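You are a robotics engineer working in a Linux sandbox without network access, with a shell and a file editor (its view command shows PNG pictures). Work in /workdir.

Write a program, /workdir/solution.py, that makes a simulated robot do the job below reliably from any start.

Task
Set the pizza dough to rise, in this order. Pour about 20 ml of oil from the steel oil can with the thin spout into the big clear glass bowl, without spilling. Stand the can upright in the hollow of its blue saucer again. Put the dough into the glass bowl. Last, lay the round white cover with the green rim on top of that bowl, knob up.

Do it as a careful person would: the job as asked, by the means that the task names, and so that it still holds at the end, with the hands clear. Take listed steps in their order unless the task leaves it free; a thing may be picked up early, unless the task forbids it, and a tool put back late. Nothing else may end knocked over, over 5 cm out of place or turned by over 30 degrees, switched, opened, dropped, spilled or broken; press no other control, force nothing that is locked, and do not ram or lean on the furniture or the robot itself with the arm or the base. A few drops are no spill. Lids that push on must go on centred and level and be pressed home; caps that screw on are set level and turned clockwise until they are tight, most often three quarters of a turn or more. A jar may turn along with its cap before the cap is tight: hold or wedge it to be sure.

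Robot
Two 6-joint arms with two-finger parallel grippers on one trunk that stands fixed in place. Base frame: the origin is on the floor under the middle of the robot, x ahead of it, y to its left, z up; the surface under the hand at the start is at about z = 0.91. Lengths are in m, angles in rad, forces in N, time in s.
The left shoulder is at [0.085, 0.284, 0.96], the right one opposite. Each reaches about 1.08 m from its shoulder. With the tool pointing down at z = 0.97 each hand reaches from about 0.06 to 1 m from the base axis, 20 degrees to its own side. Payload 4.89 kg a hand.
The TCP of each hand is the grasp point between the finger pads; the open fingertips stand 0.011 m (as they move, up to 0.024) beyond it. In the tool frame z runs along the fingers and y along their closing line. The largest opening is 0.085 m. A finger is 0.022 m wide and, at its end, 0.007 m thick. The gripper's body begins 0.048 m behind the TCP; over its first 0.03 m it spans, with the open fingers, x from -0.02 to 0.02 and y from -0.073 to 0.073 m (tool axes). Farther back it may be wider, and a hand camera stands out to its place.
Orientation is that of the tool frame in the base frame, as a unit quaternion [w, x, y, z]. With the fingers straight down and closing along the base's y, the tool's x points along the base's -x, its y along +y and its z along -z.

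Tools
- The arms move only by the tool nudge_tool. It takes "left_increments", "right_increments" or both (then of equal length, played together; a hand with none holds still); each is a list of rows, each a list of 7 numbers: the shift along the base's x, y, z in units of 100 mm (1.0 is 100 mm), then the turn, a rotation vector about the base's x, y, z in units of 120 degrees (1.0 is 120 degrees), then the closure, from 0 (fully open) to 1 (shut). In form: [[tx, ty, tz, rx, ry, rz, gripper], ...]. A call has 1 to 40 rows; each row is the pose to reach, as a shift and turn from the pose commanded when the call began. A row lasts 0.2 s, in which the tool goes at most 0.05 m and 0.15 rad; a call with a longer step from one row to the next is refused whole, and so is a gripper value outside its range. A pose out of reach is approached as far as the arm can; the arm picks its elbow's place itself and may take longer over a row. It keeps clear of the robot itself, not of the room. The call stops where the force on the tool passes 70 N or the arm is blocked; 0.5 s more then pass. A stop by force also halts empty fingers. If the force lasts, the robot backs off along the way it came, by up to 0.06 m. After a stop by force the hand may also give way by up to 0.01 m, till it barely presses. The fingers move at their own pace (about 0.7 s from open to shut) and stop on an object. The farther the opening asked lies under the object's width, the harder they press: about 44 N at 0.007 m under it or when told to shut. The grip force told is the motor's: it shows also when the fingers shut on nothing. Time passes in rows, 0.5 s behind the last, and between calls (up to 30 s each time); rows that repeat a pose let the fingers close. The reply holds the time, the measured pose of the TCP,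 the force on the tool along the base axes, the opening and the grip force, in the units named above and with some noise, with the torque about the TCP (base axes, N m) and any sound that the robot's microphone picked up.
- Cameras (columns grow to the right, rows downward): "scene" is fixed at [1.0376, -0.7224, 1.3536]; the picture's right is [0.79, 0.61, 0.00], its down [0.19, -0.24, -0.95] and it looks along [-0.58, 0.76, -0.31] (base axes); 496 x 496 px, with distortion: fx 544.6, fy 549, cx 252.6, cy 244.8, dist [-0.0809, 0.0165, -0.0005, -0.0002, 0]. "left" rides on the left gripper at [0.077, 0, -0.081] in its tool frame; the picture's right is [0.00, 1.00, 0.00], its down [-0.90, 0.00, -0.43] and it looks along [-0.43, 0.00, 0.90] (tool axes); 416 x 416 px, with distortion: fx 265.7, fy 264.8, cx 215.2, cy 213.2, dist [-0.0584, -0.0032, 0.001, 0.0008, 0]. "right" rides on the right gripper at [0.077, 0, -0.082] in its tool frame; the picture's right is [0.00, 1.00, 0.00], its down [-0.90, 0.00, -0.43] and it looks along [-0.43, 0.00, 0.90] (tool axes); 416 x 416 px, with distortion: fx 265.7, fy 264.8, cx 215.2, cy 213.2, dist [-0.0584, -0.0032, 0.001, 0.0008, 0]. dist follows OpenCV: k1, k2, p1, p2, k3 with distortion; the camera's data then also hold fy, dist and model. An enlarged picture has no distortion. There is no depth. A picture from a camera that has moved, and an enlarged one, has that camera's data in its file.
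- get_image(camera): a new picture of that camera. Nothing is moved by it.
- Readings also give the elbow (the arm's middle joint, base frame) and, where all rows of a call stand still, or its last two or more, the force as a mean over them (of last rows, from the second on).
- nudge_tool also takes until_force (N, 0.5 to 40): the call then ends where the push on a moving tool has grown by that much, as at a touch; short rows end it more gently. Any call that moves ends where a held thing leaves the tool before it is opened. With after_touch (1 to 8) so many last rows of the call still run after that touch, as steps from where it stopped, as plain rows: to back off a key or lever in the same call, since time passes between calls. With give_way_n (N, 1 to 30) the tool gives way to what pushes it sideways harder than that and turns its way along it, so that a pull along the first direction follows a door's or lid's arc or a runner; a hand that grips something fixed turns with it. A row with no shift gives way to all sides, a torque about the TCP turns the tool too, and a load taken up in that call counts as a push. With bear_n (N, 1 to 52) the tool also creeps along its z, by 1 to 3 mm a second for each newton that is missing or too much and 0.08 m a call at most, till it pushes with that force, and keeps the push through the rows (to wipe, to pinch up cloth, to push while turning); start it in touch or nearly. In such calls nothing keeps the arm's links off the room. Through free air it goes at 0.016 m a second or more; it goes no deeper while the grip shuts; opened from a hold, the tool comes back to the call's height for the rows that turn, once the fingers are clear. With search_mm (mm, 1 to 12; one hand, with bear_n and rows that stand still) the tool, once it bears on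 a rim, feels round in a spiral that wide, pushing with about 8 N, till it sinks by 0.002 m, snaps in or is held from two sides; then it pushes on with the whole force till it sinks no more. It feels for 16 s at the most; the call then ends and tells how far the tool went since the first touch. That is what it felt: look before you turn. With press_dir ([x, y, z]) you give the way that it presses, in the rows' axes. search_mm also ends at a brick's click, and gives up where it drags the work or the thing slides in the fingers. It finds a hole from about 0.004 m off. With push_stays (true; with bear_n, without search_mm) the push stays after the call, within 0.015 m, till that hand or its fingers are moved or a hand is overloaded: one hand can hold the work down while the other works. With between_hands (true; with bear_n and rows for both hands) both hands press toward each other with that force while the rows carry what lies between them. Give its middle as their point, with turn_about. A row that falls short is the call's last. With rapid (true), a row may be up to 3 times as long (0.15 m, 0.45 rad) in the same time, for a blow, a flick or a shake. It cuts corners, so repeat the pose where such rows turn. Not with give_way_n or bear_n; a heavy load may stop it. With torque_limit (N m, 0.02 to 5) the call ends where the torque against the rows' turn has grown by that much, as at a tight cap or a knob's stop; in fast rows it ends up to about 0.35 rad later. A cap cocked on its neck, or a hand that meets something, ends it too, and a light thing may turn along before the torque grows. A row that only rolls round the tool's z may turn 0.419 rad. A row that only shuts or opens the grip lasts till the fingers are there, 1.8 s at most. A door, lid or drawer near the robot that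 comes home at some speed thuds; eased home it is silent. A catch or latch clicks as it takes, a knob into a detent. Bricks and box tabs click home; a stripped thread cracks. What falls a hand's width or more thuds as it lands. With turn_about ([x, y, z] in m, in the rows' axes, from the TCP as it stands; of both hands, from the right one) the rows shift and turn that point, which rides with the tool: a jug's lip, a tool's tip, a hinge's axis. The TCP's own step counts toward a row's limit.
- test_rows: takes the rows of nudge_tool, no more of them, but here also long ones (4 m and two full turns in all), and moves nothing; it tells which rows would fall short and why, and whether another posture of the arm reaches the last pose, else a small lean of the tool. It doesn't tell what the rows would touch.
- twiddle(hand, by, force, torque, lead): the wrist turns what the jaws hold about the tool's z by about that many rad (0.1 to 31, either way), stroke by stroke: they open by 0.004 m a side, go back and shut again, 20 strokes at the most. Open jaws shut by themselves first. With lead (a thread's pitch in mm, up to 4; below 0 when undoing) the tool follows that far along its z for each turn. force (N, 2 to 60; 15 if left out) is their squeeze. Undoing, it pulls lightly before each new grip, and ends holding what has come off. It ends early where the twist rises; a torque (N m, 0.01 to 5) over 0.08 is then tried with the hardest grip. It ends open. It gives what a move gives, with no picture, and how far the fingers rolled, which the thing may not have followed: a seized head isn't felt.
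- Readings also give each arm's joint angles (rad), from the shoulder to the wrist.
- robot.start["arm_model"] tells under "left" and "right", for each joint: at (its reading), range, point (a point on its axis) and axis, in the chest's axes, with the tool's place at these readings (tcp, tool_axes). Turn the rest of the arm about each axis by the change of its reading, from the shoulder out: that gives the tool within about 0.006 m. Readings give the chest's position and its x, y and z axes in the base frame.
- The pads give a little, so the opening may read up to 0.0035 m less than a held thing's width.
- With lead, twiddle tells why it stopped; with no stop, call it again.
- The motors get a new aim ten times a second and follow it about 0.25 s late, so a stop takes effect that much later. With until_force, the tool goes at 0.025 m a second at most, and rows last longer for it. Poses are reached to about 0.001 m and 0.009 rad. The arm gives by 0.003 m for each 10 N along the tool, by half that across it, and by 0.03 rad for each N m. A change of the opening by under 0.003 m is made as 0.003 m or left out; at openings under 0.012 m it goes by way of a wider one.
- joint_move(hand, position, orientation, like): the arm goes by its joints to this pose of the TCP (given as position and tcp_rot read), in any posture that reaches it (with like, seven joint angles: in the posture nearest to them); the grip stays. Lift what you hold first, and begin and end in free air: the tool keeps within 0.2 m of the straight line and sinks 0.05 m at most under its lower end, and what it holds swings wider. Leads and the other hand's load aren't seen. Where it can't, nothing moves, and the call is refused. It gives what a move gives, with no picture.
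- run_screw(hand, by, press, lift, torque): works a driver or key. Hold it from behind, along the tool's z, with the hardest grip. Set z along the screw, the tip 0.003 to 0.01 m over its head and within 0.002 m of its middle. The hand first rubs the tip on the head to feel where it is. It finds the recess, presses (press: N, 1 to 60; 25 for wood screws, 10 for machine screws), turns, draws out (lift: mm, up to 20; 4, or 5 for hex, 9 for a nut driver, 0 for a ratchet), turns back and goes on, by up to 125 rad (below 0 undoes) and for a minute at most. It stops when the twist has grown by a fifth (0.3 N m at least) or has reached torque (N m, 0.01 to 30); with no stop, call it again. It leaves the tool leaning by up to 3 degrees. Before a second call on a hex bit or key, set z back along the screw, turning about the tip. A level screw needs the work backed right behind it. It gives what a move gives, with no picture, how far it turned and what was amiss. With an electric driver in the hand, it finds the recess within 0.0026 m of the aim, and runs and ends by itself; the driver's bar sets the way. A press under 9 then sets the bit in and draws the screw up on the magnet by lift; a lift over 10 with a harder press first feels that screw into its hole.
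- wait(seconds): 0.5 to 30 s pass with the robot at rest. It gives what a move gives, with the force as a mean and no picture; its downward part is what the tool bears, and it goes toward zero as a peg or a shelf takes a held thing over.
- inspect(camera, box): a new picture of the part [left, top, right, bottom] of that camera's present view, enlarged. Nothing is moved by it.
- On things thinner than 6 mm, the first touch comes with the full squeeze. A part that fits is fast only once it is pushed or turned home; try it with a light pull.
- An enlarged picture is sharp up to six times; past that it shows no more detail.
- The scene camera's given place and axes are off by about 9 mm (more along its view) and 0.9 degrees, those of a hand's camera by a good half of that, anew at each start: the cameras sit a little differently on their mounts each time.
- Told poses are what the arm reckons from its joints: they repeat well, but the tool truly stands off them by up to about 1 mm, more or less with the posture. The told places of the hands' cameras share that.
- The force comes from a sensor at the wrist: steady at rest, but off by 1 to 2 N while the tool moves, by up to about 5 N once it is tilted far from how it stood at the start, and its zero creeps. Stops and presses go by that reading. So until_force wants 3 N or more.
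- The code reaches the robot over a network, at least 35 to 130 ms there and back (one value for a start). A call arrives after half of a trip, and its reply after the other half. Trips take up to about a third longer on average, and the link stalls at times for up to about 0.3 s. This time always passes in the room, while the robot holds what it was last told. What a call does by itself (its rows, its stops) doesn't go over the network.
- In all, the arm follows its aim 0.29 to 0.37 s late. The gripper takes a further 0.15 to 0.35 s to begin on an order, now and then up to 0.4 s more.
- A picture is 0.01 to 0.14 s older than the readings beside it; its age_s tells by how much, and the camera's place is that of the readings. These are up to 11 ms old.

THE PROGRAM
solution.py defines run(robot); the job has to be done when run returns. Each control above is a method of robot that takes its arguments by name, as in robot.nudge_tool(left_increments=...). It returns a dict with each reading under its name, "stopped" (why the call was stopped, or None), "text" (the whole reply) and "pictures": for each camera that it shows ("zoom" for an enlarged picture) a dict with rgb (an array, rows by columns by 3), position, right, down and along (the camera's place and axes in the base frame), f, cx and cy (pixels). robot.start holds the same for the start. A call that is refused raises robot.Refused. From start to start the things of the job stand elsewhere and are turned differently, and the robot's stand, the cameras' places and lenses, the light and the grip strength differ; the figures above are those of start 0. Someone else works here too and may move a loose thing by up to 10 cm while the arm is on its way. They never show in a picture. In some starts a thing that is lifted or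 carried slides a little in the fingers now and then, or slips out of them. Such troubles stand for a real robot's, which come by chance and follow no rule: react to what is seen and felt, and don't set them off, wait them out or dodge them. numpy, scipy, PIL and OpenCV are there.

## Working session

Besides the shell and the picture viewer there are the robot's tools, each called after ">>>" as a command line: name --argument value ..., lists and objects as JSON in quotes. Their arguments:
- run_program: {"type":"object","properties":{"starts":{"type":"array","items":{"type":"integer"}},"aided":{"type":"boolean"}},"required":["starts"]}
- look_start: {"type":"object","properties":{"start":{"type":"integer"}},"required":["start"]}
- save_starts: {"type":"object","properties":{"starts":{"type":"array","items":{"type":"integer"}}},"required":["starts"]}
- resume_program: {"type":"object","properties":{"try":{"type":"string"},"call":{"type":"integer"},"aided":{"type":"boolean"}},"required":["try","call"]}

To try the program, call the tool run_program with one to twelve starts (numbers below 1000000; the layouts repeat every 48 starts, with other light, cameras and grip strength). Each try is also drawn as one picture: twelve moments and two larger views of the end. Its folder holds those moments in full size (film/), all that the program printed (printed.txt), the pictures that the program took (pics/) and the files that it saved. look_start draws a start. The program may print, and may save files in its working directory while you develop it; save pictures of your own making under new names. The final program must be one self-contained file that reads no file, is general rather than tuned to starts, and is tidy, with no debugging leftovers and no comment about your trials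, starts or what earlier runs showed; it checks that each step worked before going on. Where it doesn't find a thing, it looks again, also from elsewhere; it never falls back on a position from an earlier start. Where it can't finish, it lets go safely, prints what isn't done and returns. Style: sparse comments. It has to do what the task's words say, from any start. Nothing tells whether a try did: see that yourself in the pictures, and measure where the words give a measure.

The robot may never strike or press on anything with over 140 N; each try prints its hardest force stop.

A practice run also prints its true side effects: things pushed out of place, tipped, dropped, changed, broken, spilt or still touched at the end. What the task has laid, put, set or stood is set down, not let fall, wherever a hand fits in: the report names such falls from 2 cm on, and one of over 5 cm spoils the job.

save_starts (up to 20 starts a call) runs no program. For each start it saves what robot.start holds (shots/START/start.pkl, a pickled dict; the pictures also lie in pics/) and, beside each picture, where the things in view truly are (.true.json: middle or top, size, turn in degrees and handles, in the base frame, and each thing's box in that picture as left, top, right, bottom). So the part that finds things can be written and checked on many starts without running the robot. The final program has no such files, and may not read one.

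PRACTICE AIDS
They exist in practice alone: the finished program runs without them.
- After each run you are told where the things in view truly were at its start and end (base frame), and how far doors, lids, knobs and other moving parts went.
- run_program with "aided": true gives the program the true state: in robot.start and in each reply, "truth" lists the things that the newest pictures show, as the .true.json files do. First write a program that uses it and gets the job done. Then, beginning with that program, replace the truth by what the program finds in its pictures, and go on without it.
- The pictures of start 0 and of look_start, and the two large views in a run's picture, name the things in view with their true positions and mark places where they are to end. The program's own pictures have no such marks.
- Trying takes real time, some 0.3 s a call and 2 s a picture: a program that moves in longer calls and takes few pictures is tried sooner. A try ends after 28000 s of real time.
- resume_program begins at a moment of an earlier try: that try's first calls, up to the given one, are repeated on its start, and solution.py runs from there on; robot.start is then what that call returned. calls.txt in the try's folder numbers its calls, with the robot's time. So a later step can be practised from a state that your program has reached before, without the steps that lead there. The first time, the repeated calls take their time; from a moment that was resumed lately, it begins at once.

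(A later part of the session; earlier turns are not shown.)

>>> run_program --starts '[1,4,11,13,14,15,16,17]' --aided true

```text
start 1: the program ran to its end; ended at 144 s after 129 calls; force stops 0; side effects: none; picture: runs/011_start1/film.png
truly, at the start (base frame, m): steel oil can middle [0.713, 0.223, 0.998], turned -114.0 degrees; glass mixing bowl middle [0.573, -0.082, 0.965], turned 174.0 degrees; saucer top [0.715, 0.228, 0.914], turned -90.0 degrees; pizza dough middle [0.618, -0.321, 0.933]; round bowl cover middle [0.411, 0.279, 0.929], turned 155.0 degrees; glass bowl rim top [0.573, -0.082, 1.02], turned 174.0 degrees; oil can lid middle [0.715, 0.228, 1.094], turned to -0.0 degrees (shut 0.0, open 105.0)
truly, at the end (base frame, m): steel oil can middle [0.713, 0.228, 0.999], turned -122.0 degrees; glass mixing bowl middle [0.573, -0.082, 0.965], turned 174.0 degrees; round bowl cover middle [0.573, -0.082, 1.039], turned 95.0 degrees; glass bowl rim top [0.573, -0.082, 1.02], turned 174.0 degrees; oil can lid middle [0.715, 0.23, 1.095], turned to -0.0 degrees (shut 0.0, open 105.0); brush bristles middle [0.783, 0.139, 0.916], turned to 1.7 degrees (shut -60.0, open 60.0)
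truly, parts that move: oil can lid turns from 0 (shut) to 105 (open) degrees: -0 at the start, -0 to -0 on the way, -0 at the end; brush bristles turns from -60 (shut) to 60 (open) degrees: 1.7 at the start, 1.7 to 1.7 on the way, 1.7 at the end
About 21 ml of oil are in the bowl.
The dough is set to rise.

start 4: the program ran to its end; ended at 189 s after 147 calls; force stops 0; side effects: none; picture: runs/011_start4/film.png
truly, at the start (base frame, m): steel oil can middle [0.613, 0.223, 0.998], turned -114.0 degrees; glass mixing bowl middle [0.708, -0.054, 0.965], turned 68.0 degrees; saucer top [0.615, 0.228, 0.914], turned -90.0 degrees; pizza dough middle [0.518, -0.321, 0.933]; round bowl cover middle [0.305, 0.361, 0.929], turned -88.0 degrees; glass bowl rim top [0.708, -0.054, 1.02], turned 68.0 degrees; oil can lid middle [0.615, 0.228, 1.094], turned to -0.0 degrees (shut 0.0, open 105.0); blue saucer middle [0.615, 0.228, 0.92], turned -90.0 degrees; brush bristles middle [0.683, 0.139, 0.916], turned to 1.7 degrees (shut -60.0, open 60.0); silicone basting brush middle [0.739, 0.205, 0.916], turned -130.0 degrees
truly, at the end (base frame, m): steel oil can middle [0.612, 0.224, 0.998], turned -121.0 degrees; glass mixing bowl middle [0.708, -0.054, 0.965], turned 68.0 degrees; saucer top [0.615, 0.228, 0.914], turned -90.0 degrees; round bowl cover middle [0.707, -0.054, 1.039], turned -161.0 degrees; glass bowl rim top [0.708, -0.054, 1.02], turned 68.0 degrees; oil can lid middle [0.614, 0.229, 1.094], turned to -0.0 degrees (shut 0.0, open 105.0); brush bristles middle [0.683, 0.139, 0.916], turned to 1.7 degrees (shut -60.0, open 60.0); silicone basting brush middle [0.739, 0.205, 0.916], turned -130.0 degrees; blue saucer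 middle [0.615, 0.228, 0.92], turned -90.0 degrees
truly, parts that move: oil can lid turns from 0 (shut) to 105 (open) degrees: -0 at the start, -0 to -0 on the way, -0 at the end; brush bristles turns from -60 (shut) to 60 (open) degrees: 1.7 at the start, 1.7 to 1.7 on the way, 1.7 at the end
About 19 ml of oil are in the bowl.
Trouble with the cover: the fingers missed its knob
The dough is set to rise.

start 11: the program ran to its end; ended at 161 s after 135 calls; force stops 0; side effects: none; picture: runs/011_start11/film.png
truly, at the start (base frame, m): steel oil can middle [0.613, 0.223, 0.998], turned -114.0 degrees; glass mixing bowl middle [0.381, -0.074, 0.965], turned 169.0 degrees; saucer top [0.615, 0.228, 0.914], turned -90.0 degrees; pizza dough middle [0.518, -0.321, 0.933]; round bowl cover middle [0.31, 0.424, 0.929], turned 101.0 degrees; glass bowl rim top [0.381, -0.074, 1.02], turned 169.0 degrees; oil can lid middle [0.615, 0.228, 1.094], turned to -0.0 degrees (shut 0.0, open 105.0)
truly, at the end (base frame, m): steel oil can middle [0.613, 0.223, 0.998], turned -114.0 degrees; glass mixing bowl middle [0.381, -0.074, 0.965], turned 169.0 degrees; saucer top [0.615, 0.228, 0.914], turned -90.0 degrees; round bowl cover middle [0.381, -0.073, 1.039], turned 41.0 degrees; glass bowl rim top [0.381, -0.074, 1.02], turned 169.0 degrees; oil can lid middle [0.615, 0.228, 1.094], turned to -0.0 degrees (shut 0.0, open 105.0)
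truly, parts that move: oil can lid turns from 0 (shut) to 105 (open) degrees: -0 at the start, -0 to -0 on the way, -0 at the end; brush bristles turns from -60 (shut) to 60 (open) degrees: 1.7 at the start, 1.7 to 1.7 on the way, 1.7 at the end
About 20 ml of oil are in the bowl.
The dough is set to rise.

start 13: the program ran to its end; ended at 163 s after 129 calls; force stops 0; side effects: none; picture: runs/011_start13/film.png
truly, at the start (base frame, m): steel oil can middle [0.713, 0.223, 0.998], turned -114.0 degrees; glass mixing bowl middle [0.481, -0.077, 0.965], turned -102.0 degrees; pizza dough middle [0.618, -0.321, 0.933]; round bowl cover middle [0.439, 0.381, 0.929], turned -19.0 degrees; glass bowl rim top [0.481, -0.077, 1.02], turned -102.0 degrees; oil can lid middle [0.715, 0.228, 1.094], turned to -0.0 degrees (shut 0.0, open 105.0)
truly, at the end (base frame, m): steel oil can middle [0.713, 0.223, 0.999], turned -108.0 degrees; glass mixing bowl middle [0.481, -0.077, 0.965], turned -102.0 degrees; saucer top [0.714, 0.228, 0.914], turned -90.0 degrees; round bowl cover middle [0.481, -0.077, 1.039], turned -75.0 degrees; glass bowl rim top [0.481, -0.077, 1.02], turned -102.0 degrees; oil can lid middle [0.714, 0.228, 1.095], turned to -0.0 degrees (shut 0.0, open 105.0)
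truly, parts that move: oil can lid turns from 0 (shut) to 105 (open) degrees: -0 at the start, -0 to -0 on the way, -0 at the end; brush bristles turns from -60 (shut) to 60 (open) degrees: 1.7 at the start, 1.7 to 1.7 on the way, 1.7 at the end
About 21 ml of oil are in the bowl.
The dough is set to rise.

start 14: the program ran to its end; ended at 152 s after 129 calls; force stops 0; side effects: none; picture: runs/011_start14/film.png
truly, at the start (base frame, m): steel oil can middle [0.663, 0.323, 0.998], turned -114.0 degrees; glass mixing bowl middle [0.606, 0.022, 0.965], turned 102.0 degrees; saucer top [0.665, 0.328, 0.914], turned -90.0 degrees; pizza dough middle [0.568, -0.221, 0.933]; round bowl cover middle [0.375, 0.499, 0.929], turned -128.0 degrees; glass bowl rim top [0.606, 0.022, 1.02], turned 102.0 degrees; oil can lid middle [0.665, 0.328, 1.094], turned to -0.0 degrees (shut 0.0, open 105.0); blue saucer middle [0.665, 0.328, 0.92], turned -90.0 degrees
truly, at the end (base frame, m): steel oil can middle [0.662, 0.323, 0.998], turned -114.0 degrees; glass mixing bowl middle [0.606, 0.022, 0.965], turned 102.0 degrees; round bowl cover middle [0.605, 0.022, 1.039], turned 172.0 degrees; glass bowl rim top [0.606, 0.022, 1.02], turned 102.0 degrees; oil can lid middle [0.664, 0.328, 1.094], turned to -0.0 degrees (shut 0.0, open 105.0); brush bristles middle [0.733, 0.239, 0.916], turned to 1.7 degrees (shut -60.0, open 60.0); silicone basting brush middle [0.79, 0.305, 0.916], turned -131.0 degrees; blue saucer middle [0.665, 0.328, 0.92], turned -90.0 degrees
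truly, parts that move: oil can lid turns from 0 (shut) to 105 (open) degrees: -0 at the start, -0 to -0 on the way, -0 at the end; brush bristles turns from -60 (shut) to 60 (open) degrees: 1.7 at the start, 1.7 to 1.7 on the way, 1.7 at the end
About 19 ml of oil are in the bowl.
The dough is set to rise.

start 15: the program ran to its end; ended at 154 s after 131 calls; force stops 0; side effects: none; picture: runs/011_start15/film.png
truly, at the start (base frame, m): steel oil can middle [0.663, 0.273, 0.998], turned -114.0 degrees; glass mixing bowl middle [0.71, -0.036, 0.965], turned 5.0 degrees; pizza dough middle [0.568, -0.271, 0.933]; round bowl cover middle [0.342, 0.232, 0.929], turned -96.0 degrees; glass bowl rim top [0.71, -0.036, 1.02], turned 5.0 degrees; oil can lid middle [0.665, 0.278, 1.094], turned to -0.0 degrees (shut 0.0, open 105.0)
truly, at the end (base frame, m): steel oil can middle [0.663, 0.273, 0.998], turned -103.0 degrees; glass mixing bowl middle [0.71, -0.036, 0.965], turned 5.0 degrees; round bowl cover middle [0.713, -0.035, 1.039], turned -176.0 degrees; glass bowl rim top [0.71, -0.036, 1.02], turned 5.0 degrees; oil can lid middle [0.664, 0.278, 1.094], turned to -0.0 degrees (shut 0.0, open 105.0); brush bristles middle [0.733, 0.189, 0.916], turned to 1.7 degrees (shut -60.0, open 60.0); silicone basting brush middle [0.789, 0.255, 0.916], turned -130.0 degrees; blue saucer middle [0.665, 0.278, 0.92], turned -90.0 degrees
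truly, parts that move: oil can lid turns from 0 (shut) to 105 (open) degrees: -0 at the start, -0 to -0 on the way, -0 at the end; brush bristles turns from -60 (shut) to 60 (open) degrees: 1.7 at the start, 1.7 to 1.7 on the way, 1.7 at the end
About 19 ml of oil are in the bowl.
The dough is set to rise.

start 16: the program ran to its end; ended at 152 s after 129 calls; force stops 0; side effects: none; picture: runs/011_start16/film.png
truly, at the start (base frame, m): steel oil can middle [0.663, 0.273, 0.998], turned -114.0 degrees; glass mixing bowl middle [0.429, -0.004, 0.965], turned 97.0 degrees; saucer top [0.665, 0.278, 0.914], turned -90.0 degrees; pizza dough middle [0.568, -0.271, 0.933]; round bowl cover middle [0.348, 0.389, 0.929], turned 92.0 degrees; glass bowl rim top [0.429, -0.004, 1.02], turned 97.0 degrees; oil can lid middle [0.665, 0.278, 1.094], turned to -0.0 degrees (shut 0.0, open 105.0); blue saucer middle [0.665, 0.278, 0.92], turned -90.0 degrees; brush bristles middle [0.733, 0.189, 0.916], turned to 1.7 degrees (shut -60.0, open 60.0); silicone basting brush middle [0.79, 0.255, 0.916], turned -131.0 degrees
truly, at the end (base frame, m): steel oil can middle [0.662, 0.274, 0.998], turned -111.0 degrees; glass mixing bowl middle [0.429, -0.004, 0.965], turned 97.0 degrees; round bowl cover middle [0.429, -0.003, 1.039], turned 32.0 degrees; glass bowl rim top [0.429, -0.004, 1.02], turned 97.0 degrees; oil can lid middle [0.663, 0.278, 1.094], turned to -0.0 degrees (shut 0.0, open 105.0)
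truly, parts that move: oil can lid turns from 0 (shut) to 105 (open) degrees: -0 at the start, -0 to -0 on the way, -0 at the end; brush bristles turns from -60 (shut) to 60 (open) degrees: 1.7 at the start, 1.7 to 1.7 on the way, 1.7 at the end
About 22 ml of oil are in the bowl.
The dough is set to rise.

start 17: the program ran to its end; ended at 154 s after 131 calls; force stops 0; side effects: none; picture: runs/011_start17/film.png
truly, at the start (base frame, m): steel oil can middle [0.663, 0.273, 0.998], turned -114.0 degrees; glass mixing bowl middle [0.375, -0.004, 0.965], turned -32.0 degrees; saucer top [0.665, 0.278, 0.914], turned -90.0 degrees; pizza dough middle [0.568, -0.271, 0.933]; round bowl cover middle [0.395, 0.451, 0.929], turned -175.0 degrees; glass bowl rim top [0.375, -0.004, 1.02], turned -32.0 degrees; oil can lid middle [0.665, 0.278, 1.094], turned to -0.0 degrees (shut 0.0, open 105.0)
truly, at the end (base frame, m): steel oil can middle [0.663, 0.274, 0.998], turned -114.0 degrees; glass mixing bowl middle [0.375, -0.004, 0.965], turned -32.0 degrees; round bowl cover middle [0.374, -0.002, 1.039], turned 125.0 degrees; glass bowl rim top [0.375, -0.004, 1.02], turned -32.0 degrees; oil can lid middle [0.665, 0.279, 1.094], turned to -0.0 degrees (shut 0.0, open 105.0)
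truly, parts that move: oil can lid turns from 0 (shut) to 105 (open) degrees: -0 at the start, -0 to -0 on the way, -0 at the end; brush bristles turns from -60 (shut) to 60 (open) degrees: 1.7 at the start, 1.7 to 1.7 on the way, 1.7 at the end
About 22 ml of oil are in the bowl.
The dough is set to rise.
```

```bash
cd /workdir; ls; ls runs; wc -l dev/p*.py; cat dev/build.sh; cat dev/p1.py
```

```text
dev
dev_bak1
pics
runs
shots
solution.py
start0
002_start7
003_start7
004_start7
005_start6
006_start6
007_start52
007_start53
007_start57
007_start58
007_start59
007_start65
008_start11
008_start4
009_start0
009_start11
009_start4
009_start5
010_start1
010_start10
010_start11
010_start12
010_start2
010_start3
010_start4
010_start5
010_start6
010_start7
010_start8
010_start9
011_start1
011_start11
011_start13
011_start14
011_start15
011_start16
011_start17
011_start4
   194 dev/p1.py
   278 dev/p2.py
   132 dev/p3.py
   471 dev/p4.py
  1075 dev/pp.py
  2150 total
#!/bin/bash
cd /workdir
cat dev/p1.py dev/p2.py dev/p3.py dev/p4.py > dev/pp.py
if [ "$1" = final ]; then grep -v '# DEV$' dev/pp.py > solution.py; else cat dev/pp.py dev/hook.py $2 > solution.py; fi
python3 -c "import ast;ast.parse(open('solution.py').read())"; date
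"""Oil the glass bowl, put the can back, put the dough in and lay the cover on."""
import itertools

import cv2
import numpy as np
from scipy.optimize import least_squares
from scipy.spatial.transform import Rotation

X, Y, Z = np.eye(3)
DEG = np.pi / 180
DOWN = np.diag([-1.0, 1.0, -1.0])
HANDS = ("left", "right")
ARM_BASE = {"left": np.array([0.06, 0.42, 0.96]), "right": np.array([0.06, -0.42, 0.96])}
OPEN = 0.085

TABLE = 0.91
COUNTER = ((0.6, 0.05), (0.44, 0.7))  # middle and half size of the area searched
RIM_Z, RIM_R = TABLE + 0.11, 0.125
BOWL_FLOOR = TABLE + 0.008
COVER_R, KNOB_H, COVER_SEAT = 0.14, 0.039, RIM_Z
SAUCER_R, SAUCER_FLOOR = 0.0595, TABLE + 0.004
OIL_ML, ENOUGH_ML, PUDDLE_DEPTH = 20.0, 16.0, 0.0033

# The can's frame: origin under its middle, x toward the spout, z up. Rows are x, z and radius.
BODY = np.array([[0, 58, 31.2], [0, 165, 28.2]]) / 1000
SPOUT = np.array([[57, 38, 8.5], [60.5, 55, 8], [62, 75, 7.7], [64, 100, 6.8], [65.5, 125, 5.8],
                  [68, 143, 5.2], [72, 153, 4.8], [80, 163, 4.2]]) / 1000
HANDLE = (np.array([[-33, 160], [-52, 161], [-62, 158], [-69, 148], [-73, 103], [-60, 70],
                    [-52, 61], [-36, 57]]) / 1000,
          np.array([[-33, 148], [-50, 150], [-58, 143], [-60, 103], [-48, 73], [-36, 68]]) / 1000)


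def turn(vector):
    return Rotation.from_rotvec(vector).as_matrix()


def unit(v):
    return v / np.maximum(np.linalg.norm(v, axis=-1, keepdims=True), 1e-9)


def heading(angle):
    return np.array([np.cos(angle), np.sin(angle), 0.0])


def azimuth(v):
    return np.arctan2(v[1], v[0])


def at(point, z):
    return np.array([point[0], point[1], z])


def apart(a, b):
    return float(np.hypot(a[0] - b[0], a[1] - b[1]))


def levelled(axes):
    """The nearest axes whose z points up."""
    hinge = np.cross(axes[:, 2], Z)
    return turn(unit(hinge) * np.arctan2(np.linalg.norm(hinge), axes[2, 2])) @ axes


def circle(radius, z, count=48):
    return np.array([radius * heading(angle) + z * Z for angle in np.arange(count) * 2 * np.pi / count])


def blur(image, sigma):
    return cv2.GaussianBlur(image.astype(np.float32), (0, 0), sigma)


def disc(radius):
    return cv2.getStructuringElement(cv2.MORPH_ELLIPSE, (2 * radius + 1,) * 2)


def sample(image, uv):
    uv = np.clip(uv, -50, 5000).astype(np.float32)
    return cv2.remap(image, uv[..., 0], uv[..., 1], cv2.INTER_LINEAR)


def grid(middle, half, z, step):
    hx, hy = np.round(np.broadcast_to(half, 2) / step).astype(int)
    x, y = np.mgrid[-hx:hx + 1, -hy:hy + 1] * step
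    return np.stack([x + middle[0], y + middle[1], np.full_like(x, z)], -1)


# ---------------------------------------------------------------- cameras

class View:
    """A picture, its camera's corrected pose and the part that none of the convex screens hides."""

    def __init__(self, camera, picture, mount=np.zeros(6), screens=()):
        self.camera, self.screens = camera, screens
        self.rgb = np.asarray(picture["rgb"], np.float32)
        self.focal = np.array([picture["f"], picture.get("fy", picture["f"])])
        self.middle = np.array([picture["cx"], picture["cy"]])
        self.dist = np.asarray(picture.get("dist", np.zeros(5)), float)
        self.told_eye = np.asarray(picture["position"], float)
        self.told_axes = np.stack([picture[k] for k in ("right", "down", "along")], 1)
        self.correct(mount)

    def pose(self, mount):
        return self.told_eye + self.told_axes @ mount[:3], self.told_axes @ turn(mount[3:])

    def correct(self, mount):
        self.eye, self.axes = self.pose(mount)
        free = np.ones(self.rgb.shape[:2], np.uint8)
        for corners in self.screens:
            cv2.fillConvexPoly(free, cv2.convexHull(self.project(corners).astype(np.int32)), 0)
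        free[:2] = free[-2:] = free[:, :2] = free[:, -2:] = 0
        self.free = free.astype(np.float32)

    def project(self, points):
        p = (points - self.eye) @ self.axes
        depth = np.maximum(p[..., 2], 1e-3)
        x, y = p[..., 0] / depth, p[..., 1] / depth
        k1, k2, p1, p2, k3 = self.dist
        r2 = np.minimum(x * x + y * y, 2.0)
        gain = 1 + r2 * (k1 + r2 * (k2 + r2 * k3)) + 2 * np.clip(p1 * y + p2 * x, -0.1, 0.1)
        return np.stack([x * gain + p2 * r2, y * gain + p1 * r2], -1) * self.focal + self.middle

    def flat(self, points):
        """The colours seen at these points, and which of the points are in sight."""
        uv = self.project(points)
        i, j = np.array(uv.shape[:2]) // 2
        spacing = np.linalg.norm(uv[i + 1, j + 1] - uv[i, j]) / 1.41
        return sample(blur(self.rgb, np.clip(spacing / 2.5, 0.4, 1.5)), uv), sample(self.free, uv) > 0.99

    def pixel(self, point):
        """The size of a pixel at this point."""
        return max((point - self.eye) @ self.axes[:, 2], 0.02) / self.focal[0]


def finger_boxes(position, axes, opening):
    boxes = []
    for side in (-1, 1):
        inner = opening / 2 - 0.004
        tip = 0.017 + 0.013 * (1 - opening / 0.085) ** 0.5 if opening < 0.085 else 0.017
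        pad = itertools.product((-0.016, 0.016), (inner, inner + 0.018), (tip, -0.03))
        link = itertools.product((-0.022, 0.022), (inner - 0.004, 0.077), (-0.025, -0.05))
        boxes.append(np.array([*pad, *link]) * [1, side, 1])
    boxes.append(np.array([*itertools.product((-0.021, 0.021), (-0.07, 0.07), (-0.056, -0.07))]))
    return [position + box @ axes.T for box in boxes]


def texture_matches(views, reach):
    """Pairs of rays, in their cameras' axes, that meet the same speck of the counter."""
    points = grid(COUNTER[0], (0.38, 0.7), TABLE, 0.002)
    half, flats, matches = 12, [], []
    for view in views:
        rgb, seen = view.flat(points)
        grey = np.log(rgb.sum(-1) + 30)
        seen &= unit(view.eye - points)[..., 2] > 0.62
        flats.append((np.clip(blur(grey, 0.8) - blur(grey, 4), -0.15, 0.15),
                      cv2.erode(seen.astype(np.uint8), np.ones((2 * half + 5,) * 2, np.uint8))))
    wide = half + reach
    for a, b in itertools.combinations(range(len(views)), 2):
        (one, seen_a), (two, seen_b) = flats[a], flats[b]
        pairs = []
        for i, j in np.argwhere((seen_a & seen_b)[wide:-wide:14, wide:-wide:14]) * 14 + wide:
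            patch = one[i - half:i + half + 1, j - half:j + half + 1]
            score = cv2.matchTemplate(two[i - wide:i + wide + 1, j - wide:j + wide + 1], patch,
                                      cv2.TM_CCOEFF_NORMED)
            u, v = np.unravel_index(score.argmax(), score.shape)
            if score[u, v] > 0.6 and 0 < u < 2 * reach and 0 < v < 2 * reach:
                shift = [k - reach + (s[2] - s[0]) / (4 * s[1] - 2 * s[0] - 2 * s[2] + 1e-9)
                         for k, s in ((u, score[u - 1:u + 2, v]), (v, score[u, v - 1:v + 2]))]
                pairs.append((points[i, j], points[i, j] + 0.002 * at(shift, 0)))
        if len(pairs) > 5:
            matches.append([(views[k], (p - views[k].eye) @ views[k].axes)
                            for k, p in zip((a, b), np.array(pairs).swapaxes(0, 1))])
    return matches


def calibrate(views):
    """How each hand camera truly sits: the mounts that make all views of the counter agree."""
    def on_table(view, rays, mounts):
        eye, axes = view.pose(mounts.reshape(2, 6)[HANDS.index(view.camera)])
        rays = rays @ axes.T
        return (eye + rays * (TABLE - eye[2]) / rays[:, 2:])[:, :2]

    def misfit(mounts, matches):
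        gaps = [(on_table(*a, mounts) - on_table(*b, mounts)).ravel() for a, b in matches]
        return np.concatenate(gaps + [mounts * np.tile([0.1] * 3 + [0.05] * 3, 2)])

    mounts = np.zeros(12)
    for reach, scales in ((17, (0.01, 0.003, 0.001)), (3, (0.0005,))):
        matches = texture_matches(views, reach)
        for scale in scales:
            mounts = least_squares(misfit, mounts, loss="cauchy", f_scale=scale, x_scale=0.005,
                                   args=(matches,)).x
        for view in views:
            view.correct(mounts.reshape(2, 6)[HANDS.index(view.camera)])
    agreeing = np.sum(np.abs(misfit(mounts, matches)) < 0.001) // 2
    return dict(zip(HANDS, mounts.reshape(2, 6))), agreeing
```

```bash
cd /workdir; cat dev/p2.py
```

```text
# ---------------------------------------------------------------- finding things

def edge_field(rgb, sigma=1.0):
    """Edges as complex numbers: twice their normal's angle, and a strength under 1."""
    smooth = blur(np.sqrt(rgb + 4), sigma)
    g0, g1 = np.gradient(smooth, axis=(0, 1))
    field = ((g0 + 1j * g1) ** 2).sum(-1)
    size = np.abs(field)
    return field / (size + blur(np.sqrt(size), 8 * sigma) ** 2 + 0.002)


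def greenness(rgb):
    r, g, b = np.moveaxis(np.log(rgb + 8), -1, 0)
    return np.clip((g - r + 0.35 * (g - b) - 0.02) / 0.2, 0, 1) * np.clip((g - r + 0.22) / 0.12, 0, 1)


def darkness(rgb, step):
    red = np.log(rgb[..., 0] + 8)
    return np.clip((cv2.medianBlur((red * 40).astype(np.uint8), 2 * int(0.1 / step) + 1) / 40 - red) / 0.9, 0, 1)


def ring(step, *bands):
    """A kernel of rings, each given as radius, width and weight."""
    n = int((max(band[0] for band in bands) + 0.006) / step)
    x, y = np.mgrid[-n:n + 1, -n:n + 1] * step
    profiles = [(np.exp(-0.5 * ((np.hypot(x, y) - r) / width) ** 2), weight) for r, width, weight in bands]
    return sum(weight * p / p.sum() for p, weight in profiles), np.exp(2j * np.arctan2(y, x))


def correlate(image, kernel):
    return cv2.filter2D(image.astype(np.float32), -1, kernel.astype(np.float32),
                        borderType=cv2.BORDER_CONSTANT)


def edge_ring(rgb, seen, radius, step):
    kernel, radial = ring(step, (radius, 0.002, 1))
    field = edge_field(rgb, 0.7) * seen
    return correlate(field.real, kernel * radial.real) + correlate(field.imag, kernel * radial.imag)


def dark_ring(rgb, seen, radius, step):
    return correlate(darkness(rgb, step) * seen, ring(step, (radius, 0.002, 1), (radius + 0.007, 0.002, -1))[0])


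def green_ring(rgb, seen, radius, step):
    return correlate(greenness(rgb) * seen, ring(step, (radius, 0.0025, 1), (radius - 0.015, 0.0025, -1))[0])


def green_spot(rgb, seen, radius, step):
    return correlate(greenness(rgb) * seen, ring(step, (radius, 0.002, 1), (radius + 0.008, 0.002, -1))[0])


# Round things as level rings: height over the thing's foot, radius and look.
BOWL = ((0.108, 0.1235, edge_ring), (0.0905, 0.118, edge_ring))
SAUCER = ((0.019, 0.056, dark_ring),)
COVER = ((0.005, 0.135, green_ring), (0.035, 0.013, green_spot))


def find_round(views, rings, near=None, reach=0.14, z=TABLE):
    """The foot of the round thing that the views bear out best, and its score."""
    step = 0.002 if near is None or reach > 0.01 else 0.001
    points = grid(*COUNTER, z, step) if near is None else grid(near, reach + 0.16, z, step)
    total = weight = 0
    for view, (height, radius, evidence) in itertools.product(views, rings):
        rgb, seen = view.flat(points + height * Z)
        seen &= unit(view.eye - points - height * Z)[..., 2] > 0.4
        if seen.any():
            rgb[~cv2.dilate(seen.astype(np.uint8), disc(1)).astype(bool)] = np.median(rgb[seen], 0)
            seen = cv2.erode(seen.astype(np.uint8), disc(2))
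            total = total + evidence(rgb, seen, radius, step)
            weight = weight + correlate(seen, ring(step, (radius, 0.002, 1))[0])
    score = np.zeros(points.shape[:2]) + total / (weight + 0.15 * len(views) * len(rings))
    if near is not None:
        score[np.linalg.norm(points - at(near, z), axis=-1) > reach] = -1
    i, j = np.unravel_index(score.argmax(), score.shape)
    if step > 0.001:
        return find_round(views, rings, points[i, j], 0.006, z)
    return points[i, j], float(score[i, j])


def find_dough(views, near=None, avoid=(), z=TABLE + 0.025):
    """The dough's middle and the heading of its length; None if it isn't seen."""
    step = 0.002
    points = grid(*COUNTER, z, step) if near is None else grid(near, 0.26, z, step)
    votes, looks = np.zeros((2, *points.shape[:2]))
    for view in views:
        rgb, seen = view.flat(points)
        seen &= unit(view.eye - points)[..., 2] > 0.5
        if seen.sum() < 500:
            continue
        r, g, b = np.moveaxis(np.log(blur(rgb, 1) + 8), -1, 0)
        light = r + g + b
        pale = (b - r > np.percentile((b - r)[seen], 20) + 0.36) & (light > np.percentile(light[seen], 30))
        votes += pale & seen & (rgb[..., 2] < 235) & (greenness(rgb) < 0.9)
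        looks += seen
    pale = votes > 0.55 * looks
    counter = np.pad(((looks > 0) & ~pale)[2:-2, 2:-2], 2)
    for middle, radius in avoid:
        pale &= np.linalg.norm(points - at(middle, z), axis=-1) > radius
    count, labels = cv2.connectedComponents(
        cv2.morphologyEx(cv2.medianBlur(pale.astype(np.uint8), 5), cv2.MORPH_OPEN, disc(13)))
    blobs = [labels == k for k in range(1, count) if 0.007 < np.sum(labels == k) * step ** 2 < 0.03]

    def doubt(blob):
        if near is not None:
            return apart(points[blob].mean(0), near)
        around = cv2.dilate(blob.astype(np.uint8), disc(8)) > cv2.erode(blob.astype(np.uint8), disc(4), borderValue=0)
        return abs(blob.sum() * step ** 2 / 0.018 - 1) - 2 * counter[around].mean()

    if not blobs:
        return None
    inside = points[min(blobs, key=doubt)]
    return inside.mean(0), azimuth(np.linalg.eigh(np.cov(inside[:, :2].T))[1][:, 1])


def resample(line, count):
    run = np.r_[0, np.cumsum(np.linalg.norm(np.diff(line[:, :2], axis=0), axis=1))]
    return np.stack([np.interp(np.linspace(0, run[-1], count), run, column) for column in line.T], 1)


def can_outline(eye):
    """Points and tangents of the can's edges as seen from eye, all in the can's frame."""
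    curves = []

    def tube(line):
        middle = line[:, :1] * X + line[:, 1:2] * Z
        across = np.cross(unit(np.gradient(middle, axis=0)), eye - middle)
        gap = np.maximum((across ** 2).sum(1, keepdims=True) - line[:, 2:] ** 2, 1e-4)
        curves.extend(middle + side * line[:, 2:] * across / np.sqrt(gap) for side in (-1, 1))

    def arc(middle, u, v, radius, span, count):
        angle = np.linspace(-span, span, count)[:, None]
        curves.append(middle + radius * (np.cos(angle) * u + np.sin(angle) * v))

    tube(resample(SPOUT, 24))
    tube(resample(BODY, 20))
    for line in HANDLE:
        curves.append(resample(line, 24) @ [X, Z])
    front = unit(at(eye, 0))
    side = np.cross(Z, front)
    arc(0.169 * Z, front, side, 0.030, 1.7, 18)
    arc(0.051 * Z, front, side, 0.039, 1.5, 14)
    arc(0.012 * Z, front, side, 0.050, 1.5, 14)
    arc(0.173 * Z, unit(np.cross(eye - 0.173 * Z, side)), side, 0.027, 1.3, 14)
    points = np.concatenate(curves)
    tangents = unit(np.concatenate([np.gradient(curve, axis=0) for curve in curves]))
    sight = points + unit(eye - points) * np.linspace(0.01, 0.2, 20)[:, None, None]
    hidden = (np.hypot(sight[..., 0], sight[..., 1]) < 0.027) & (sight[..., 2] < 0.195)
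    return points, tangents, ~hidden.any(0)


class Fit:
    """Searches for the pose of a thing that scores best in some views."""

    def __init__(self, views):
        self.views = views
        self.sharp = self.fields = [self.evidence(view) for view in views]

    def soften(self, foot, width):
        self.fields = [blur(field, max(0.6, width / view.pixel(foot + self.middle)))
                       for view, field in zip(self.views, self.sharp)]

    def best(self, poses, shifts):
        scores = np.array([self.score(foot + shifts, axes) for foot, axes in poses])
        i, j = np.unravel_index(scores.argmax(), scores.shape)
        return poses[i][0] + shifts[j], poses[i][1], float(scores[i, j])

    def loose(self, foot, axes, pivot, reach=24):
        """The foot, axes and score of the thing, which may have slid down and swung about pivot."""
        self.soften(foot, 0.002)
        angles = np.arange(-reach, reach + 1, 4) * DEG
        turned = [axes @ turn(a * self.swings[0]) @ turn(b * self.swings[1]) for a in angles for b in angles]
        slides = np.array([*itertools.product([0], range(-9, 10, 3), range(-36, 7, 3))]) / 1000 @ axes.T
        foot, axes, _ = self.best([(pivot + pose @ axes.T @ (foot - pivot), pose) for pose in turned], slides)
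        cube = np.array([*itertools.product((0, -1, 1, -2, 2), repeat=3)])
        for width, step, swing in ((0.0015, 0.002, 2), (0.001, 0.001, 1.2), (0.0006, 0.0006, 0.6)):
            self.soften(foot, width)
            for axis in 2 * self.swings:
                turned = [axes @ turn(k * swing * DEG * axis) for k in (0, -1, 1, -2, 2)]
                poses = [(foot + (axes - pose) @ self.middle, pose) for pose in turned]
                foot, axes, score = self.best(poses, cube * step)
        return foot, axes, score


class CanFit(Fit):
    """Scores by how well the can's outline lies on the pictures' edges."""
    middle, swings, least = 0.1 * Z, (X, Z, Y), 0.13
    hull = np.r_[circle(0.054, 0), circle(0.036, 0.21)]

    def evidence(self, view):
        edges = edge_field(view.rgb) * view.free
        return np.stack([edges.real, edges.imag], -1)

    def score(self, feet, axes):
        total = 0
        for view, field in zip(self.views, self.fields):
            points, tangents, seen = can_outline((view.eye - feet.mean(0)) @ axes)
            points, tangents = points[seen] @ axes.T + feet[:, None], tangents[seen] @ axes.T
            uv = view.project(points)
            along = unit(view.project(points + 0.001 * tangents) - uv)
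            normal = (along[..., 0] - 1j * along[..., 1]) ** 2
            found = sample(field, uv)
            total = total + (found[..., 0] * normal.real + found[..., 1] * normal.imag).sum(1) / len(seen)
        return total / len(self.views)

    def standing(self, foot, yaw=0.0, yaw_reach=np.pi, far=False):
        """The foot, axes and score of the upright can near this foot, or up to 0.12 m from it."""
        axes = turn(yaw * Z)
        stages = (0.003, 0.12, 0.005, 15), (0.0015, 0.012, 0.002, 4), (0.0006, 0.0024, 0.0006, 1)
        for width, reach, step, swing in stages[0 if far else 1:]:
            self.soften(foot, width)
            span = yaw_reach if swing > 1 else 5 * DEG
            poses = [(foot, turn(change * Z) @ axes) for change in np.arange(-span, span + 1e-6, swing * DEG)]
            foot, axes, score = self.best(poses, grid((0, 0), reach, 0, step).reshape(-1, 3))
        return foot, axes, score


class CoverFit(Fit):
    """Scores by the green on the cover's rim and knob, less the green right beside them."""
    middle, swings, least = 0.02 * Z, (X, Y), 0.25
    hull = np.r_[circle(COVER_R + 0.004, -0.006), circle(COVER_R + 0.004, 0.016)]
    rings = ((0.1325, 0.005, 0.4), (0.1375, 0.005, 0.4), (0.123, 0.008, -0.2), (0.148, 0.005, -0.2),
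             (0.018, 0.038, 0.15), (0.018, 0.027, 0.15), (0.024, 0.032, -0.15))
    points = np.concatenate([circle(radius, height) for radius, height, _ in rings])
    weights = np.repeat([weight for _, _, weight in rings], 48) / 48

    def evidence(self, view):
        return greenness(view.rgb) * (view.rgb[..., 1] > 45)

    def score(self, feet, axes):
        points = self.points @ axes.T + feet[:, None]
        return np.mean([sample(field, view.project(points)) @ self.weights
                        for view, field in zip(self.views, self.fields)], 0)


def find_cover(views):
    """The cover's foot and axes, be it level on the counter or the bowl, or aslant; None if it isn't seen."""
    def best(rings, heights):
        return max((find_round(views, rings, z=z) for z in heights), key=lambda found: found[1])

    foot, score = best(COVER, (TABLE, COVER_SEAT))
    if score > 0.42:
        return foot, np.eye(3)
    foot = best(COVER[1:], TABLE + np.arange(0, 0.13, 0.015))[0] + 0.015 * Z
    views = [view for view in views if view.flat(grid(foot, 0.1, foot[2], 0.02))[1].mean() > 0.5]
    if not views:
        return None
    foot, axes, score = CoverFit(views).loose(foot, np.eye(3), foot + 0.035 * Z, reach=52)
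    return (foot, axes) if score > 0.4 else None


def find_things(views):
    (bowl, bowl_score), (saucer, saucer_score) = find_round(views, BOWL), find_round(views, SAUCER)
    cover = find_cover(views)
    found = {"bowl": bowl if bowl_score > 0.17 else None, "saucer": saucer if saucer_score > 0.15 else None,
             "cover": cover, "dough": find_dough(views, avoid=[(cover[0], COVER_R + 0.01)] if cover else [])}
    return {name: thing for name, thing in found.items() if thing is not None}


def puddle_gain(before, now, bowl):
    """Millilitres added to the bowl's floor. Oil takes out blue light and spreads to an even depth."""
    points = grid(bowl, 0.075, BOWL_FLOOR, 0.001)
    floor = np.linalg.norm(points - at(bowl, BOWL_FLOOR), axis=-1) < 0.066
    old, new = (blur(view.flat(points)[0], 0.8) for view in (before, now))
    change = np.log((new + 4) / (old + 4))
    tint = change[..., 0] - change[..., 2]
    tint -= np.median(tint[~floor])
    glare = cv2.dilate((np.maximum(old, new)[..., 2] > 150).astype(np.uint8), disc(1))
    tint = np.where(glare, blur(tint * (1 - glare), 4) / (blur(1 - glare, 4) + 1e-6), tint) * floor
    if np.sum(tint > 0.3) < 30:
        return 0.0
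    least = max(0.3, 0.45 * np.median(tint[tint > 0.3]))
    wet, dried = (cv2.morphologyEx(cv2.morphologyEx(mask.astype(np.uint8), cv2.MORPH_OPEN, disc(2)),
                                   cv2.MORPH_CLOSE, disc(4)).sum(dtype=float)
                  for mask in (tint > least, tint < -least))
    return (wet - dried) * PUDDLE_DEPTH
```

```bash
cd /workdir; cat dev/p3.py
```

```text
# ---------------------------------------------------------------- arms

class Failed(Exception):
    """A step didn't work."""


def posture(hand, position, axes):
    """The shoulder's outward swing, the arm's stretch and the wrist's roll that a pose takes."""
    side = 1 if hand == "left" else -1
    wrist = position - 0.242 * axes[:, 2] - ARM_BASE[hand]
    swing = azimuth(wrist) + side * np.arcsin(0.127 / max(np.hypot(*wrist[:2]), 0.127))
    normal = heading(swing + np.pi / 2)
    link = unit(np.cross(axes[:, 2], normal))
    stretch = np.linalg.norm(wrist - normal * (wrist @ normal) - 0.1 * link)
    return side * swing, stretch, np.arctan2(link @ axes[:, 1], -link @ axes[:, 0])


def strain(hand, position, axes):
    """Above 0 where a pose is out of easy reach, or swings the shoulder out against the counter."""
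    swing, stretch, roll = posture(hand, position, axes)
    return max(0.0, swing - 0.27, 5 * (stretch - 0.78), 5 * (0.2 - stretch), abs(roll) - 2.85)


def glide(hand, start, end, step, swing):
    """Rows from one pose to the next, the way round that spares the wrist's stop."""
    vector = Rotation.from_matrix(end[1] @ start[1].T).as_rotvec()

    def poses(twist, shares):
        return [(start[0] + (end[0] - start[0]) * t, turn(vector * t) @ start[1] @ turn(twist * t * Z))
                for t in shares]
    rolls = [posture(hand, *pose)[2] for pose in poses(0, np.linspace(0, 1, 5))]
    twist = rolls[-1] - np.unwrap(rolls)[-1]
    angle = np.linalg.norm(vector + twist * start[1][:, 2])
    count = int(max(np.linalg.norm(end[0] - start[0]) / step, angle / swing)) + 1
    return poses(twist, np.arange(1, count + 1) / count)


class Arms:
    """Moves along paths of poses, grips, and takes corrected pictures."""

    def __init__(self, robot):
        self.robot, self.state = robot, robot.start
        self.aim = {hand: self.measured(hand) for hand in HANDS}
        self.opening_asked = dict.fromkeys(HANDS, OPEN)
        self.working = None  # the hand that has to reach its aims; the other only watches
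        self.mounts = {hand: np.zeros(6) for hand in HANDS}
        self.cameras = {hand: View(hand, robot.start["pictures"][hand]) for hand in HANDS}  # in the tools' frames
        for hand, camera in self.cameras.items():
            position, axes = self.aim[hand]
            camera.eye, camera.axes = (camera.eye - position) @ axes, axes.T @ camera.axes

    def measured(self, hand):
        w, x, y, z = self.state[hand + "_tcp_rot"]
        return np.array(self.state[hand + "_position"]), Rotation.from_quat([x, y, z, w]).as_matrix()

    def opening(self, hand):
        return self.state[hand + "_grip_width"]

    def lift_force(self, hand):
        return self.state.get(hand + "_mean force", self.state[hand + "_ft_force"])[2]

    def view(self, hand, picture, screens=()):
        fingers = finger_boxes(*self.measured(hand), self.opening(hand))
        return View(hand, picture, self.mounts[hand], [*fingers, *screens])

    def look(self, hand, screens=()):
        return self.view(hand, self.robot.get_image(camera=hand)["pictures"][hand], screens)

    def zoom(self, hand, point, radius, screens=()):
        """An enlarged picture of the space round point."""
        camera, (position, axes) = self.cameras[hand], self.measured(hand)
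        point, size = (point - position) @ axes, camera.rgb.shape[0]
        half = np.clip(radius / camera.pixel(point), size / 12, size / 2)
        u, v = np.clip(camera.project(point), half, size - half)
        box = [int(u - half), int(v - half), int(u + half), int(v + half)]
        return self.view(hand, self.robot.inspect(camera=hand, box=box)["pictures"]["zoom"], screens)

    def row(self, hand, position, axes):
        start, start_axes = self.aim[hand]
        vector = Rotation.from_matrix(axes @ start_axes.T).as_rotvec()
        return np.r_[(position - start) * 10, vector / (120 * DEG), 1 - self.opening_asked[hand] / OPEN].tolist()

    def move(self, left=(), right=(), step=0.04, swing=0.14, rest=1, touch=None):
        """Follows the paths. With touch it ends at that force, and tells whether it did."""
        poses = {hand: [pose for start, end in zip([self.aim[hand], *path], path)
                        for pose in glide(hand, start, end, step, swing)]
                 for hand, path in zip(HANDS, (left, right)) if path}
        count = max(map(len, poses.values())) + rest
        for first in range(0, count, 40):
            parts = {hand: (path + count * path[-1:])[first:min(first + 40, count)] for hand, path in poses.items()}
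            order = {hand + "_increments": [self.row(hand, *pose) for pose in part] for hand, part in parts.items()}
            self.state = self.robot.nudge_tool(**order, **({"until_force": touch} if touch else {}))
            stopped = self.state["stopped"]
            short = [hand for hand, part in parts.items() if stopped or self.off_aim(hand, *part[-1])]
            for hand, part in parts.items():
                self.aim[hand] = self.measured(hand) if hand in short else part[-1]
            if stopped and touch and "as was asked" in stopped:
                return True
            if stopped or self.working in short:
                raise Failed(stopped or f"the {self.working} hand fell short of its aim")
        return False

    def off_aim(self, hand, position, axes):
        reached, reached_axes = self.measured(hand)
        give = 0.012 + 0.0005 * np.linalg.norm(self.state[hand + "_ft_force"])
        return (np.linalg.norm(reached - position) > give
                or Rotation.from_matrix(axes @ reached_axes.T).magnitude() > 0.1)

    def shift(self, hand, vector, **how):
        position, axes = self.aim[hand]
        return self.move(**{hand: [(position + vector, axes)]}, **how)

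    def grip(self, hand, opening):
        self.opening_asked[hand] = opening
        self.shift(hand, 0 * Z)
        return self.opening(hand)

    def viewpoint(self, hand, target, bearing, offset, height):
        """A pose within easy reach that shows the target, from as near that bearing as may be."""
        camera = self.cameras[hand]
        poses = []
        for change in sorted(np.arange(-75, 76, 15) * DEG, key=abs):
            for distance in (offset, offset + 0.08):
                out = heading(bearing + change)
                tilt = np.arctan2(distance, height) + 8 * DEG  # keeps the target clear of the fingers
                along, down = -np.sin(tilt) * out - np.cos(tilt) * Z, -np.cos(tilt) * out + np.sin(tilt) * Z
                axes = np.stack([np.cross(down, along), down, along], 1) @ camera.axes.T
                axes = Rotation.from_matrix(axes).as_matrix()
                poses.append((target + distance * out + height * Z - axes @ camera.eye, axes))
        return min(poses, key=lambda pose: strain(hand, *pose))
```

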